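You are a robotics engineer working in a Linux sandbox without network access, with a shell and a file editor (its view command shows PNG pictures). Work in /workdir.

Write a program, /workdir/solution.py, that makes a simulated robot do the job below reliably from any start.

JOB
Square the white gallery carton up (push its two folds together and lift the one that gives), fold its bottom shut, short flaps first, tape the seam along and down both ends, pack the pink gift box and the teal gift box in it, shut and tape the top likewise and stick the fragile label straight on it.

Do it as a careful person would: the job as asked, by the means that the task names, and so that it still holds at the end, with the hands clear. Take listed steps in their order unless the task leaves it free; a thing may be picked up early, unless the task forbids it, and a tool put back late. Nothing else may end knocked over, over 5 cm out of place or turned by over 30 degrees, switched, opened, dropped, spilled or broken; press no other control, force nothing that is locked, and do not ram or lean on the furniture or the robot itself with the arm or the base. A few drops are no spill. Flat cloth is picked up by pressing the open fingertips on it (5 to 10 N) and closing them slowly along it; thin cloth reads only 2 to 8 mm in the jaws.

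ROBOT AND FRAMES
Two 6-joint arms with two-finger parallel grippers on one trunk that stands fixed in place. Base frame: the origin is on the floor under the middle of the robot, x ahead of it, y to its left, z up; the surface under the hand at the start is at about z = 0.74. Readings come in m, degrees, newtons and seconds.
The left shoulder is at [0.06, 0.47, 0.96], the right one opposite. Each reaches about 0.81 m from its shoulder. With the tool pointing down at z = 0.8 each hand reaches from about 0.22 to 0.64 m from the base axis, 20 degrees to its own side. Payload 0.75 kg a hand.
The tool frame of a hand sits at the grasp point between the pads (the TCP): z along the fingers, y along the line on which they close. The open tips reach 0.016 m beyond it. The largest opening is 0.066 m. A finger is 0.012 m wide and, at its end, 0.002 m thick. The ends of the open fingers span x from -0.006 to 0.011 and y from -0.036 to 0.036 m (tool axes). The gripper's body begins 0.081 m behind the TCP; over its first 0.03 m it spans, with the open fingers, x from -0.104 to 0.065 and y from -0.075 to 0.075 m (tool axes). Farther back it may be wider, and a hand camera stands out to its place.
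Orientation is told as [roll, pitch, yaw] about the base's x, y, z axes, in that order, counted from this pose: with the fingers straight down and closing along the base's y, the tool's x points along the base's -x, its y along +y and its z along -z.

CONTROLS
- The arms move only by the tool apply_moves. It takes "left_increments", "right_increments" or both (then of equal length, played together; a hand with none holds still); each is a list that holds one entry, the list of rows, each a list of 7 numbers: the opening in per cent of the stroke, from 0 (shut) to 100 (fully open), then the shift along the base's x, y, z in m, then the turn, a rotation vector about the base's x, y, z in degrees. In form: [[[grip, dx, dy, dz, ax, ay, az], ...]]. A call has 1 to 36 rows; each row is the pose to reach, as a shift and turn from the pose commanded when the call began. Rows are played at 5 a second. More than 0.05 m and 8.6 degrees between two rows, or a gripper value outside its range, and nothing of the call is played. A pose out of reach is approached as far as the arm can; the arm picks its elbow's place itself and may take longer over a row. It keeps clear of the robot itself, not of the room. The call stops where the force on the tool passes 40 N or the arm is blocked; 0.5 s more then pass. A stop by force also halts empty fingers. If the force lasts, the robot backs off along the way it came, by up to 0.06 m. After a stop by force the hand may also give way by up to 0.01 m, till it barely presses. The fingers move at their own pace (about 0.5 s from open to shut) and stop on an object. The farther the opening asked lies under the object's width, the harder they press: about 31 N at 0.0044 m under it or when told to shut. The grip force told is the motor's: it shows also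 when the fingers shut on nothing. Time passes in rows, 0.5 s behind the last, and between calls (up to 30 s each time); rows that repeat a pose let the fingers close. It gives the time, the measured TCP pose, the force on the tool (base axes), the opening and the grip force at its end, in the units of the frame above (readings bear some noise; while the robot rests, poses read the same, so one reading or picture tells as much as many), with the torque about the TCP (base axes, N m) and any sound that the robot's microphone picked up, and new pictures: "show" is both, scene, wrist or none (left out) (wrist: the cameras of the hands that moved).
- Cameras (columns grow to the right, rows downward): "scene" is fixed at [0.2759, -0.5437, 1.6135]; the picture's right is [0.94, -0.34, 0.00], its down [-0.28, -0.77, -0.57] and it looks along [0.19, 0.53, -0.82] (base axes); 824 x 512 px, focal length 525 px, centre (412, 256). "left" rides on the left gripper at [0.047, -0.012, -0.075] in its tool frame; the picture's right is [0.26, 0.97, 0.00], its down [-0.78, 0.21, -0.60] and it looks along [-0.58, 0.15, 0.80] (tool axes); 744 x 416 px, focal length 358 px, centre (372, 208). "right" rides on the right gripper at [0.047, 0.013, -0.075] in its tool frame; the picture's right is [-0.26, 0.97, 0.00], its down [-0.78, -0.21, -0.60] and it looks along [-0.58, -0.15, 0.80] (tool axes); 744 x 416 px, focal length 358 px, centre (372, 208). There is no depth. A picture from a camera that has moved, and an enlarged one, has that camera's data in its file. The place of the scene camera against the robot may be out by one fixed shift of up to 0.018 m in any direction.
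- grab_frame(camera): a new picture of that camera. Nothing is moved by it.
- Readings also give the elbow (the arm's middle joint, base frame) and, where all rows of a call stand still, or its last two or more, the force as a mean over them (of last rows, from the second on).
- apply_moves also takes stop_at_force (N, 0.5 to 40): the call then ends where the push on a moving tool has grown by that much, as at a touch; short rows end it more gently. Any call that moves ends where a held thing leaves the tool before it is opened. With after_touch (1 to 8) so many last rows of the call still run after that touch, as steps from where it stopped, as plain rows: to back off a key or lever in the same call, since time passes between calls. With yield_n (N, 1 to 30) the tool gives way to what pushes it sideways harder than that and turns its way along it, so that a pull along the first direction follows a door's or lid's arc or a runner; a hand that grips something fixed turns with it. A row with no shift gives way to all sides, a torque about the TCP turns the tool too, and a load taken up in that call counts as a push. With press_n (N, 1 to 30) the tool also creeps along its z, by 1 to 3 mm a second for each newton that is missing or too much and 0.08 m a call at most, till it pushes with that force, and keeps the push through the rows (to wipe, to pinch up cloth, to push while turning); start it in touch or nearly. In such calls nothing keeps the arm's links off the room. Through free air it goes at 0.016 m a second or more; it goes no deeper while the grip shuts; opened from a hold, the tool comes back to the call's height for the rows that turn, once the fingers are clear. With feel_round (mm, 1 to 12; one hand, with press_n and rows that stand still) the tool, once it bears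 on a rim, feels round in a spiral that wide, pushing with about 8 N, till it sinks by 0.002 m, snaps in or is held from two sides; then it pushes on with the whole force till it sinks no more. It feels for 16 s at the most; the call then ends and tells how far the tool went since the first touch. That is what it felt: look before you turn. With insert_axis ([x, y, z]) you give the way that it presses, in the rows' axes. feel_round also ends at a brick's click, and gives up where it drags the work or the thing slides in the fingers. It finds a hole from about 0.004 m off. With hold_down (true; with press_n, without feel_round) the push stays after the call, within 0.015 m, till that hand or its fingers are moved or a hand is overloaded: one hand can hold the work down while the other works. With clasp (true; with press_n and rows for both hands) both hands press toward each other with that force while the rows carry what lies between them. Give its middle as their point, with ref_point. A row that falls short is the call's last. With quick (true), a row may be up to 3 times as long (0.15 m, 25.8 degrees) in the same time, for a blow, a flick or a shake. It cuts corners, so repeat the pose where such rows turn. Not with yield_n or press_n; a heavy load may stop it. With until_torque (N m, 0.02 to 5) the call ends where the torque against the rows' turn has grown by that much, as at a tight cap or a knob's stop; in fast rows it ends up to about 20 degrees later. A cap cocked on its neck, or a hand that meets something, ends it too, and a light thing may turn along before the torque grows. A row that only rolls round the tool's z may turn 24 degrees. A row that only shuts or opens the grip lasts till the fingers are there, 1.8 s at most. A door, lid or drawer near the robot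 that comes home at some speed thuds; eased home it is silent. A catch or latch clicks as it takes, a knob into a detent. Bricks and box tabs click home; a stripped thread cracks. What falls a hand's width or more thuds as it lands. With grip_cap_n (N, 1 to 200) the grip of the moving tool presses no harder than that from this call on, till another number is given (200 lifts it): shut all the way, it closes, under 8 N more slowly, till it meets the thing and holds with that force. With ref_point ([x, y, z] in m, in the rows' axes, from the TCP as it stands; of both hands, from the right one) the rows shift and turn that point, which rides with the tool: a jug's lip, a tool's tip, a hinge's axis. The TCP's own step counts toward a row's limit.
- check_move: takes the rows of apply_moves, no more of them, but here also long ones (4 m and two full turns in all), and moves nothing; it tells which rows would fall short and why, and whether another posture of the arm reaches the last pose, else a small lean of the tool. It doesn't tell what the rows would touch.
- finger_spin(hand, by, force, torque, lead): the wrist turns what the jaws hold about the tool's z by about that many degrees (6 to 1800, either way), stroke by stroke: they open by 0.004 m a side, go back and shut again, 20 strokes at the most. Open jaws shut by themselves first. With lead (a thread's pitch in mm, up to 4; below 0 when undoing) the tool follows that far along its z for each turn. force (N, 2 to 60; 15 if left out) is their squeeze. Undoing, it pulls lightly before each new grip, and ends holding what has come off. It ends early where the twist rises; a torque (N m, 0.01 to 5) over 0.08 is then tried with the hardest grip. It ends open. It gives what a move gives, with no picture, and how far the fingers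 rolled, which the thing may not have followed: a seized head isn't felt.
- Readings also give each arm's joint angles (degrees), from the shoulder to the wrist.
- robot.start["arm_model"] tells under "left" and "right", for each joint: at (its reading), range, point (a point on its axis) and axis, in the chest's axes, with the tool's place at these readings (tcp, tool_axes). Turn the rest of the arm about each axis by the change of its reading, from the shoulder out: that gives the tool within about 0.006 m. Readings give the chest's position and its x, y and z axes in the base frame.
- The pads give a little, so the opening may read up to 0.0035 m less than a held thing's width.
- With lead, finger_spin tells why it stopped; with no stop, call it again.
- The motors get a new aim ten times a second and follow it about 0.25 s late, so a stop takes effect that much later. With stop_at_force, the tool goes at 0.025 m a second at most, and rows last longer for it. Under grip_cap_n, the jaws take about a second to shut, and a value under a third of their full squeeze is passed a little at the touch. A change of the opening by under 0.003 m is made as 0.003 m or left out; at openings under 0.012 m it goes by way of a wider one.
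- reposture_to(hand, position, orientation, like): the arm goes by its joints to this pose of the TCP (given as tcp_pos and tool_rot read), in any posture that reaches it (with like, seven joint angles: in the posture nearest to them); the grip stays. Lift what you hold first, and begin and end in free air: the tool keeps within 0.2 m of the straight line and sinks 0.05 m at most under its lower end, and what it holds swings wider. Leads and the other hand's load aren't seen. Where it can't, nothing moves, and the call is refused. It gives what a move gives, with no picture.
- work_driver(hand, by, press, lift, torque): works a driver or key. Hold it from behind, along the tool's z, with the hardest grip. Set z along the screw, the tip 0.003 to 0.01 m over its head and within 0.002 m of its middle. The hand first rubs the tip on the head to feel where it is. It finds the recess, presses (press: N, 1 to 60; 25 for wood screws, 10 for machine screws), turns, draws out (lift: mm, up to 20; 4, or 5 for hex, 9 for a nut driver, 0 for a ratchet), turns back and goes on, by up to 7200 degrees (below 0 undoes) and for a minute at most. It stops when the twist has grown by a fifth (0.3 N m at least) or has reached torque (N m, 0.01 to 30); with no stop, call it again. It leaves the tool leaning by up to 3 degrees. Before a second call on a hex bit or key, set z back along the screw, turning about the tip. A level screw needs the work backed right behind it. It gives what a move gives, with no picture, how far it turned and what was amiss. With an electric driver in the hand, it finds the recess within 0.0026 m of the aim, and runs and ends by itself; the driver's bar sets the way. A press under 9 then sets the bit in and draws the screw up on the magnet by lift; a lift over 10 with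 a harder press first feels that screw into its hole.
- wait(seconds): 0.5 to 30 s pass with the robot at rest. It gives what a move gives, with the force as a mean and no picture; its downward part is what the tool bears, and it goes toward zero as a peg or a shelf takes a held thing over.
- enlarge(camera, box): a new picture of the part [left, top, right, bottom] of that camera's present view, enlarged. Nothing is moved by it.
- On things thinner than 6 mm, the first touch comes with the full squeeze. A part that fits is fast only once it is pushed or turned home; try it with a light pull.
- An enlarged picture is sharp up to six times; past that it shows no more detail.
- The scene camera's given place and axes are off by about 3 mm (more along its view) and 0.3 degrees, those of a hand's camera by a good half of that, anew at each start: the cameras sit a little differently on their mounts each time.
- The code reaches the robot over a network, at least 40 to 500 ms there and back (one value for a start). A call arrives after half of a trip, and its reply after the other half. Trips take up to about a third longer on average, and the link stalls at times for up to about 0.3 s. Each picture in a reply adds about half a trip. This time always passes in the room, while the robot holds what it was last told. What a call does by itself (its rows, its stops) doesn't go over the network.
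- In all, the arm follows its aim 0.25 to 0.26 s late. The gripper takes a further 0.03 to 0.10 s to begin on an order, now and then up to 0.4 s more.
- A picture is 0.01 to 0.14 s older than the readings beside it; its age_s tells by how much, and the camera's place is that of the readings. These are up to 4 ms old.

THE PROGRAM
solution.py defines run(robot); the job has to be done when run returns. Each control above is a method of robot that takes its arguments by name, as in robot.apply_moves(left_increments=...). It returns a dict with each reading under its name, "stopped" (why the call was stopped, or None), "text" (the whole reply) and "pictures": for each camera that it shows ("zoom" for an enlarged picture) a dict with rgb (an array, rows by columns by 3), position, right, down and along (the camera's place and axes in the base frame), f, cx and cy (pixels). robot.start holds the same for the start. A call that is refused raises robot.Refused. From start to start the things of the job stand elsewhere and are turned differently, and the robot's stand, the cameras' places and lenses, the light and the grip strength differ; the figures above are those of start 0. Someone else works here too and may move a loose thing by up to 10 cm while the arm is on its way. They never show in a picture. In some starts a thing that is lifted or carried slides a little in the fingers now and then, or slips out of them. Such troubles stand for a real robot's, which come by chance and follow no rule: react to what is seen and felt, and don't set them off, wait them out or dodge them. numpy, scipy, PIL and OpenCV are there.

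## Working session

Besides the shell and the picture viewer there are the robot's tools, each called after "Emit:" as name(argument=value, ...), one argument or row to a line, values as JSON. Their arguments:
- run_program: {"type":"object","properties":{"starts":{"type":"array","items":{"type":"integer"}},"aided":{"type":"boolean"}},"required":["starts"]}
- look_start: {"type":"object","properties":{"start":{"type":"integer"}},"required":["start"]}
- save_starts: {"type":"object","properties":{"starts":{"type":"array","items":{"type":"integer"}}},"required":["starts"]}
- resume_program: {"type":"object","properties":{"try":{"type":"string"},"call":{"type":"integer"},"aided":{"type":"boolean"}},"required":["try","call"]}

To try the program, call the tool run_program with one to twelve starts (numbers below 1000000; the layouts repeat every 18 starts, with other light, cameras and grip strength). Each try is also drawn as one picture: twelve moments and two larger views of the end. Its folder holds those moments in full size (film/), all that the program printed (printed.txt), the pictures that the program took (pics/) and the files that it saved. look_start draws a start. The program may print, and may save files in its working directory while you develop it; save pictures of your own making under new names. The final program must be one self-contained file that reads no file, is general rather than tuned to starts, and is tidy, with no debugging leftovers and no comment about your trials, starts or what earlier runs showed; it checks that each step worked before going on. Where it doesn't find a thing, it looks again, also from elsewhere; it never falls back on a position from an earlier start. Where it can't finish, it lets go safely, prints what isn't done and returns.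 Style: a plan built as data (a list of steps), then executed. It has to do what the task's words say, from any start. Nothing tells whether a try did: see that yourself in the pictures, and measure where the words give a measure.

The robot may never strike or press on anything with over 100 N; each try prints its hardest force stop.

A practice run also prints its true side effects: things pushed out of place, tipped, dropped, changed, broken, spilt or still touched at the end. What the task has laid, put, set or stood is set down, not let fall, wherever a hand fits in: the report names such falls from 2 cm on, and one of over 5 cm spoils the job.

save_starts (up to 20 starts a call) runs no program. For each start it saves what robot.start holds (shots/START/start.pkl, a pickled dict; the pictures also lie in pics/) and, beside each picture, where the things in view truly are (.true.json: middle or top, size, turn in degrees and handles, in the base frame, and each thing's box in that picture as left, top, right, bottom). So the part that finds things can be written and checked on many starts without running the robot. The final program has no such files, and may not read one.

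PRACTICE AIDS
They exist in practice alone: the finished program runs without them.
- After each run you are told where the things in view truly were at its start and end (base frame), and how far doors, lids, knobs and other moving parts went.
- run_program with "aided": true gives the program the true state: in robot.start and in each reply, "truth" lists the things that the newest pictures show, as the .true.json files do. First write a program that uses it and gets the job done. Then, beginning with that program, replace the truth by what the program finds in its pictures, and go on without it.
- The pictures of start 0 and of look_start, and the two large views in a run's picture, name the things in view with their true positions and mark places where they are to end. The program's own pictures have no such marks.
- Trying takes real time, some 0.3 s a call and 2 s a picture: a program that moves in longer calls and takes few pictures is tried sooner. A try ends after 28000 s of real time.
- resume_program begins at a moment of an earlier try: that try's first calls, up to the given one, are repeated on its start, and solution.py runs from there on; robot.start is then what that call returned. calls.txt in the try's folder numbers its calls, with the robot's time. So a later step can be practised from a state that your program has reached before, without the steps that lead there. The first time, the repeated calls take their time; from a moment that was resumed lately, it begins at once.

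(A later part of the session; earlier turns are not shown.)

```bash
cd /workdir; ls; ls dev src
```

```text
dev
pics
runs
shots
solution.py
src
start0
dev:
a1.py
a2.py
c1.py
c2.py
cal1.py
cal2.py
cal3.py
devrig.py
dry.py
e1.py
e10.py
e11.py
e12.py
e13.py
e14.py
e15.py
e16.py
e17.py
e18.py
e19.py
e2.py
e20.py
e21.py
e22.py
e23.py
e24.py
e25.py
e26.py
e27.py
e28.py
e29.py
e3.py
e30.py
e31.py
e32.py
e33.py
e34.py
e35.py
e36.py
e37.py
e38.py
e39.py
e4.py
e40.py
e41.py
e42.py
e43.py
e44.py
e45.py
e5.py
e6.py
e7.py
e8.py
e9.py
f1.py
f2.py
f3.py
f4.py
f5.py
grid.py
kin.py
last
lib.py
mk
mont.py
ov.py
resume.txt
rig.py
see
t.py

src:
a_geom.py
b_arm.py
c_view.py
d_rig.py
e_space.py
f_mover.py
g_things.py
```

```bash
cd /workdir; cat src/a_geom.py src/b_arm.py src/c_view.py src/d_rig.py
```

```text
import re

import cv2
import numpy as np
from scipy.ndimage import map_coordinates
from scipy.optimize import least_squares
from scipy.spatial.transform import Rotation

# ---------------------------------------------------------------- geometry

X, Y, Z = np.eye(3)
DOWN = np.diag([-1.0, 1.0, -1.0])    # tool axes with the fingers straight down


class Trouble(Exception):
    """A step could not be done or did not work."""


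def vec(*values):
    return np.array(values, float)


def unit(v):
    v = np.asarray(v, float)
    return v / np.linalg.norm(v, axis=-1, keepdims=True)


def about(axis, degrees):
    """Rotation matrices about a coordinate axis, for one angle or many."""
    a = np.radians(degrees)
    m = np.zeros(np.shape(a) + (3, 3))
    i, j = (axis + 1) % 3, (axis + 2) % 3
    m[..., axis, axis] = 1
    m[..., i, i] = m[..., j, j] = np.cos(a)
    m[..., j, i] = np.sin(a)
    m[..., i, j] = -np.sin(a)
    return m


def rx(degrees):
    return about(0, degrees)


def ry(degrees):
    return about(1, degrees)


def rz(degrees):
    return about(2, degrees)


def spin(rotvec):
    return Rotation.from_rotvec(rotvec, degrees=True).as_matrix()


def rotvec(matrix):
    return Rotation.from_matrix(matrix).as_rotvec(degrees=True)


def angle_between(a, b):
    return np.linalg.norm(rotvec(b @ a.T))


def blend(a, b, t):
    return spin(t * rotvec(b @ a.T)) @ a


def wrap(degrees, period=360):
    return (degrees + period / 2) % period - period / 2


def cosd(degrees):
    return np.cos(np.radians(degrees))


def sind(degrees):
    return np.sin(np.radians(degrees))


def heading(v):
    return np.degrees(np.arctan2(v[1], v[0]))


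def aimed(yaw, pitch=0.0, roll=0.0):
    """Tool axes with the fingers raised by pitch from straight down toward yaw."""
    return rz(yaw) @ ry(-pitch) @ DOWN @ rz(roll)


def tool_axes(along, closing):
    """Tool axes from the way the fingers point and the line on which they close."""
    z = unit(along)
    y = unit(closing - z * np.dot(closing, z))
    return np.column_stack([np.cross(y, z), y, z])


class Frame:
    """A place and axes; calling it maps its own coordinates to the parent's."""

    def __init__(self, p, R=np.eye(3)):
        self.p, self.R = np.array(p, float), np.array(R, float)

    def __call__(self, *point):
        return self.p + np.asarray(point[0] if len(point) == 1 else point, float) @ self.R.T

    def __matmul__(self, other):
        return Frame(self(other.p), self.R @ other.R)

    def __add__(self, shift):
        return Frame(self.p + shift, self.R)

    def __sub__(self, shift):
        return Frame(self.p - shift, self.R)

    def local(self, points):
        return (np.asarray(points, float) - self.p) @ self.R

    def inverse(self):
        return Frame(-self.p @ self.R, self.R.T)

    def turned(self, R, pivot):
        return Frame(pivot + R @ (self.p - pivot), R @ self.R)

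    def toward(self, other, t):
        return Frame(self.p + (other.p - self.p) * t, blend(self.R, other.R, t))


def placed(point, R, tool_point):
    """The tool frame with axes R that has its own tool_point at point."""
    return Frame(point - R @ tool_point, R)


# -------------------------------------------------------------------- arms

HANDS = ('left', 'right')
STROKE = 0.066
JOINT_LOW = vec(-173, -102, 4, -173, -103, -173)
JOINT_HIGH = vec(173, 68, 176, 173, 124, 173)
JOINT_FRICTION = vec(0.22, 1.0, 0.5, 0.28, 0.3, 0.28)    # degrees of lag either way
JOINT_PLAY = vec(0.08, 0.08, 0.1, 0.3, 0.2, 0.4)         # misses too small to mend
JOINT_STIFFNESS = vec(2.35, 3.5, 4.5, 1.05, 1.5, 0.3)    # N m a degree
UPPER_ARM, FOREARM, HAND_LENGTH = vec(0.06, 0, 0.3), 0.3, 0.2
FLANGE = np.array([[0, 0, 1], [0, 1, 0], [-1, 0, 0.0]])
TIP = vec(0.005, 0, 0.017)    # the middle of the shut fingers' end, in tool axes


def other(hand):
    return HANDS[hand == 'left']


def fingertip(side, opening=STROKE):
    """The end of the finger on the tool's +y (side 1) or -y (side -1) side."""
    return TIP + Y * side * opening / 2


def joint_sag(q):
    return vec(0, 0.5 + 1.35 * sind(q[1] + 11.3), 0.35, 0, 0, 0)


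class Arm:
    """Kinematics of one arm, as read (nominal) and as it truly stands."""

    def __init__(self, name):
        self.name = name
        self.side = 1 if name == 'left' else -1
        self.shoulder = vec(0.06, 0.47 * self.side, 0.96)
        self.errors = np.zeros(15)    # joint offsets, shoulder shift (mm), camera shift (mm) and turn

    def chain(self, q):
        """Elbow, wrist, TCP and tool axes for one row of joint angles or many."""
        q, s = np.asarray(q, float), -self.side
        R = rz(s * q[..., 0]) @ ry(q[..., 1])
        elbow = self.shoulder + R @ UPPER_ARM
        R = R @ ry(q[..., 2] - 90)
        wrist = elbow + FOREARM * R[..., 0]
        R = R @ rx(s * q[..., 3]) @ ry(q[..., 4]) @ rx(s * q[..., 5]) @ FLANGE
        return elbow, wrist, wrist + HAND_LENGTH * R[..., 2], R

    def nominal(self, q):
        return Frame(*self.chain(q)[2:])

    def pose(self, q, errors=None):
        e = self.errors if errors is None else errors
        return self.nominal(q + e[:6]) + e[6:9] / 1000

    def give(self, q, point):
        """How far each joint yields, in degrees, to a newton along each axis at this point of the tool."""
        levers = [self.pose(q + 0.01 * joint)(point) - self.pose(q)(point) for joint in np.eye(6)]
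        return np.array(levers) / np.radians(0.01) / JOINT_STIFFNESS[:, None]

    def solve_nominal(self, p, R):
        """Joint angles for one tool pose or many; NaN where it is too far."""
        s = -self.side
        w = p - HAND_LENGTH * R[..., 2] - self.shoulder
        a, b, d = np.linalg.norm(UPPER_ARM), FOREARM, np.linalg.norm(w, axis=-1)
        bend = np.degrees(np.arctan2(UPPER_ARM[0], UPPER_ARM[2]))
        with np.errstate(invalid='ignore'):
            at_shoulder = np.degrees(np.arccos((a * a + d * d - b * b) / (2 * a * d)))
            at_elbow = np.degrees(np.arccos((a * a + b * b - d * d) / (2 * a * b)))
        waist = np.degrees(np.arctan2(w[..., 1], w[..., 0]))
        lean = np.degrees(np.arctan2(np.hypot(w[..., 0], w[..., 1]), w[..., 2])) - at_shoulder - bend
        elbow = 180 - at_elbow + bend
        M = np.swapaxes(rz(waist) @ ry(lean + elbow - 90), -1, -2) @ R @ FLANGE.T
        return np.stack([s * waist, lean, elbow,
                         s * np.degrees(np.arctan2(M[..., 1, 0], -M[..., 2, 0])),
                         np.degrees(np.arccos(np.clip(M[..., 0, 0], -1, 1))),
                         s * np.degrees(np.arctan2(M[..., 0, 1], M[..., 0, 2]))], -1)

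    def solve(self, frames):
        """Joint readings along a path of true tool frames, for both postures of the wrist.
        Where the wrist passes through its straight posture, its joints go on evenly."""
        p, R = np.array([f.p for f in frames]), np.array([f.R for f in frames])
        q = self.solve_nominal(p - self.errors[6:9] / 1000, R)
        rows = np.arange(len(q))
        bent = rows[~(q[:, 4] < 7) | (rows == 0) | (rows == rows[-1])]
        crossed = (np.abs(wrap(np.diff(q[bent, 3], prepend=q[0, 3]))) > 100) & (q[bent, 4] < 25)
        one = np.where(np.cumsum(crossed)[:, None] % 2, flipped(q[bent]), q[bent])
        both = np.array([one, flipped(one)]) - self.errors[:6]
        both = both[:, :1] + np.cumsum(wrap(np.diff(both, axis=1, prepend=both[:, :1])), axis=1)
        return np.array([[np.interp(rows, bent, joint) for joint in path.T] for path in both]).transpose(0, 2, 1)

    def follow(self, frames, start):
        """Joint readings along a path that begins at start; raises Trouble if the arm cannot follow it."""
        q = min(self.solve(frames), key=lambda q: np.abs(wrap(q[0] - start)).sum())
        q = q - 360 * np.round((q[0] - start) / 360)
        bad = ~(leeway(q) >= -1)
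        if bad.any():
            i = int(np.argmax(bad))
            raise Trouble(f'the {self.name} hand cannot reach {frames[i].p.round(3)} (joints {q[i].round()})')
        return q


def flipped(q):
    """The other posture of the wrist for the same tool pose."""
    return wrap(q * vec(1, 1, 1, 1, -1, 1) + vec(0, 0, 0, 180, 0, 180))


def leeway(q):
    """Degrees left to the nearest joint limit."""
    return np.minimum(q - JOINT_LOW, JOINT_HIGH - q).min(-1)


# ----------------------------------------------------------------- cameras

CAMERA_PLACE = {'left': vec(0.047, -0.012, -0.075), 'right': vec(0.047, 0.013, -0.075)}


class View:
    """A picture, with the camera's place as told and as it truly is."""

    def __init__(self, picture, arm=None, q=None):
        self.rgb = np.asarray(picture['rgb'])[..., :3]
        self.f, self.centre = picture['f'], vec(picture['cx'], picture['cy']) - 0.5
        axes = np.column_stack([picture['right'], picture['down'], picture['along']])
        self.told = Frame(picture['position'], Rotation.from_matrix(axes).as_matrix())
        self.arm, self.q, self.frame = arm, q, self.told

    def camera(self, errors):
        """The camera's true frame, given the errors of its arm or, for the scene camera, its own."""
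        if self.arm is None:
            return Frame(self.told.p + errors[:3] / 1000, spin(errors[3:]) @ self.told.R)
        mount = self.arm.nominal(self.q).inverse() @ self.told
        return self.arm.pose(self.q, errors) @ Frame(mount.p + errors[9:12] / 1000, spin(errors[12:]) @ mount.R)

    def project(self, points, frame=None):
        d = (frame or self.frame).local(points)
        return self.centre + self.f * d[..., :2] / np.maximum(d[..., 2:], 1e-3)

    def rays(self, pixels):
        u = (np.asarray(pixels, float) - self.centre) / self.f
        return np.concatenate([u, np.ones_like(u[..., :1])], -1) @ self.frame.R.T

    def onto(self, pixels, z):
        """The points at height z that these pixels show."""
        d = self.rays(pixels)
        return self.frame.p + d * (z - self.frame.p[2]) / d[..., 2:]

    def sample(self, image, points, outside=0):
        """The image resampled at a grid of points in the room."""
        u = self.project(points).astype(np.float32)
        return cv2.remap(image, u[..., 0], u[..., 1], cv2.INTER_LINEAR, borderValue=outside)


# ------------------------------------------------------------------ motion

class Drive:
    """How far each joint's order has to lead it against sag and friction; learnt on the way."""

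    def __init__(self):
        self.up, self.down = JOINT_FRICTION.copy(), -JOINT_FRICTION
        self.way = np.zeros(6)         # the way each joint last went, from -1 to 1
        self.learnt_at = np.full(6, 999.0)

    def order(self, q, way):
        return q - joint_sag(q) + (1 + way) / 2 * self.up + (1 - way) / 2 * self.down

    def learn(self, q, miss):
        miss = 0.6 * np.clip(miss, -1.5, 1.5) * (np.abs(self.way) > 0.8)
        elsewhere = np.abs(q - self.learnt_at).max() > 8
        self.up += miss * ((self.way > 0) | elsewhere)
        self.down += miss * ((self.way < 0) | elsewhere)
        middle, half = (self.up + self.down) / 2, (self.up - self.down) / 2
        half = np.clip(half, 0.4 * JOINT_FRICTION, 1.8 * JOINT_FRICTION)
        self.up, self.down, self.learnt_at = middle + half, middle - half, q


class Rig:
    """Moves the hands to true poses."""

    def __init__(self, robot):
        self.robot, self.reading = robot, dict(robot.start)
        self.arms = {h: Arm(h) for h in HANDS}
        self.drives = {h: Drive() for h in HANDS}
        self.goal = {h: self.q(h) for h in HANDS}         # joint readings aimed at
        self.command = {h: None for h in HANDS}           # what the robot was last told
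        self.opening = {h: STROKE for h in HANDS}
        self.scene_errors = np.zeros(6)

    def call(self, name, **arguments):
        try:
            reply = getattr(self.robot, name)(**arguments)
        except self.robot.Refused as refusal:
            raise Trouble(f'{name} was refused: {refusal}')
        self.reading.update(reply)
        return reply

    def read_pose(self, h):
        R = Rotation.from_euler('xyz', self.reading[h + '_tool_rot'], degrees=True).as_matrix()
        return Frame(self.reading[h + '_tcp_pos'], R @ DOWN)

    def q(self, h):
        """The joint readings, refined by the tool pose, which is told more finely."""
        coarse = np.delete(np.array(self.reading[h + '_joint angles'], float), 2)
        pose = self.read_pose(h)
        fine = self.arms[h].solve_nominal(pose.p, pose.R)
        return next((q for q in (fine, flipped(fine)) if np.abs(q - coarse).max() < 0.5), coarse)

    def pose(self, h):
        return self.arms[h].pose(self.q(h))

    def aim(self, h):
        return self.arms[h].pose(self.goal[h])

    def force(self, h):
        return np.array(self.reading[h + '_ft_force'], float)

    def pressing(self, h, frame, force, point=TIP):
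        """The pose to aim at so that the hand, stopped at frame, pushes with this force."""
        arm = self.arms[h]
        q = min(arm.solve([frame])[:, 0], key=lambda q: np.abs(wrap(q - self.goal[h])).sum())
        if not np.isfinite(q).all():
            raise Trouble(f'the {h} hand cannot reach {frame.p.round(3)}')
        return arm.pose(q + arm.give(q, point) @ force)

    def effort(self, h, point=TIP):
        """The force with which this point of the hand pushes, from how far the joints lag."""
        q = self.q(h)
        weight = 1 / (JOINT_FRICTION + 0.2)
        return np.linalg.lstsq(self.arms[h].give(q, point) * weight[:, None], (self.goal[h] - q) * weight)[0]

    def width(self, h):
        return self.reading[h + '_gripper_width']

    def view(self, camera, picture=None):
        picture = picture or self.call('grab_frame', camera=camera)['pictures'][camera]
        view = View(picture) if camera == 'scene' else View(picture, self.arms[camera], self.q(camera))
        view.frame = view.camera(self.scene_errors if camera == 'scene' else self.arms[camera].errors)
        return view

    def repose(self, h, q):
        """Goes to joint angles by an absolute order, after which the command is known exactly."""
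        pose = self.arms[h].nominal(q)
        rpy = Rotation.from_matrix(pose.R @ DOWN).as_euler('xyz', degrees=True)
        self.call('reposture_to', hand=h, position=pose.p.tolist(), orientation=rpy.tolist(),
                  like=np.insert(q, 2, 0).tolist())
        self.command[h], self.goal[h], self.drives[h].way = pose, self.q(h), np.zeros(6)

    def orders(self, tracks):
        """Rows of {hand: (ordered pose, opening, joint angles, way)}, each short enough to be played."""
        last = {h: (self.command[h], self.opening[h], self.goal[h], self.drives[h].way) for h in tracks}
        rows = []
        for i in range(len(next(iter(tracks.values()))[0])):
            row = {}
            for h, (joints, openings) in tracks.items():
                step, way = joints[i] - last[h][2], last[h][3]
                way = way + (np.sign(step) - way) * (1 - np.exp(-(step / 0.03) ** 2))
                row[h] = self.arms[h].nominal(self.drives[h].order(joints[i], way)), openings[i], joints[i], way
            n = 1 + int(max(max(np.linalg.norm(row[h][0].p - last[h][0].p) / 0.049,
                                angle_between(row[h][0].R, last[h][0].R) / 8.4) for h in row))
            rows += [{h: (last[h][0].toward(row[h][0], k / n), *row[h][1:]) for h in row} for k in range(1, n + 1)]
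            last = row
        return rows

    def play(self, tracks, hold=0, **options):
        """Plays {hand: (rows of joint angles, openings)}; returns the reason of a stop, or None."""
        rows = self.orders(tracks)
        rows += rows[-1:] * hold
        for part in np.array_split(np.array(rows), -(-len(rows) // 36)):
            increments = {h + '_increments': [[[float(np.clip(100 * row[h][1] / STROKE, 0, 100)),
                                                *(row[h][0].p - self.command[h].p).tolist(),
                                                *rotvec(row[h][0].R @ self.command[h].R.T).tolist()] for row in part]]
                          for h in tracks}
            stopped = self.call('apply_moves', **increments, **options)['stopped']
            if stopped:
                found = re.search(r'row (\d+)', stopped)
                last = part[min(int(found.group(1)), len(part)) - 1] if found else part[0]
                for h in tracks:
                    self.opening[h], self.goal[h], self.drives[h].way = last[h][1], self.q(h), np.zeros(6)
                    self.command[h] = self.arms[h].nominal(self.goal[h] - joint_sag(self.goal[h]))
                return stopped
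            for h in tracks:
                self.command[h], self.opening[h], self.goal[h], self.drives[h].way = part[-1][h]
        return None

    def move(self, step=0.03, turn=5.5, hold=0, options=None, **paths):
        """Moves one hand or both along straight pieces. A waypoint is a Frame,
        an opening, or both as a pair; the hands reach their n-th waypoints together."""
        paths = {h: w if isinstance(w, list) else [w] for h, w in paths.items()}
        now = {h: (self.aim(h), self.opening[h]) for h in paths}
        frames, openings = {h: [now[h][0]] for h in paths}, {h: [] for h in paths}
        for i in range(max(map(len, paths.values()))):
            then = {}
            for h, path in paths.items():
                w = path[min(i, len(path) - 1)]
                then[h] = w if isinstance(w, tuple) else (w, now[h][1]) if isinstance(w, Frame) else (now[h][0], w)
            n = max(1, *(int(np.ceil(max(np.linalg.norm(then[h][0].p - now[h][0].p) / step,
                                         angle_between(now[h][0].R, then[h][0].R) / turn) - 1e-6)) for h in paths))
            for h in paths:
                for t in np.arange(1, n + 1) / n:
                    frames[h].append(now[h][0].toward(then[h][0], t))
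                    openings[h].append(now[h][1] + (then[h][1] - now[h][1]) * t)
            now = then
        tracks = {h: (self.arms[h].follow(frames[h], self.goal[h])[1:], openings[h]) for h in paths}
        return self.play(tracks, hold, **(options or {}))

    def sweep(self, h, corners, opening=None):
        """Follows straight pieces in joint space."""
        arm, rows, q = self.arms[h], [], self.goal[h]
        for corner in corners:
            line = q + (corner - q) * np.linspace(0, 1, 41)[:, None]
            _, _, p, R = arm.chain(line)
            cost = np.max([np.linalg.norm(np.diff(p, axis=0), axis=1) / 0.034,
                           np.linalg.norm(rotvec(R[1:] @ R[:-1].transpose(0, 2, 1)), axis=1) / 6.0,
                           np.abs(np.diff(line, axis=0)).max(1) / 8.0], axis=0) + 1e-9
            total = np.r_[0, np.cumsum(cost)]
            n = int(np.ceil(total[-1]))
            rows += [q + (corner - q) * np.interp(total[-1] * (k + 1) / n, total, np.linspace(0, 1, 41))
                     for k in range(n)]
            q = corner
        return self.play({h: (rows, [self.opening[h] if opening is None else opening] * len(rows))})

    def settle(self, *hands, within=0.001, tries=3):
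        """Removes what is left of the tracking error, in free air."""
        for _ in range(tries):
            tracks = {}
            for h in hands:
                q, goal = self.q(h), self.goal[h]
                if np.abs(self.aim(h)(TIP) - self.pose(h)(TIP)).max() > within:
                    self.drives[h].learn(q, goal - q)
                    tracks[h] = [goal], [self.opening[h]]
                    self.goal[h] = np.where(np.abs(goal - q) > JOINT_PLAY, q, goal)
            if not tracks:
                return
            self.play(tracks)
```

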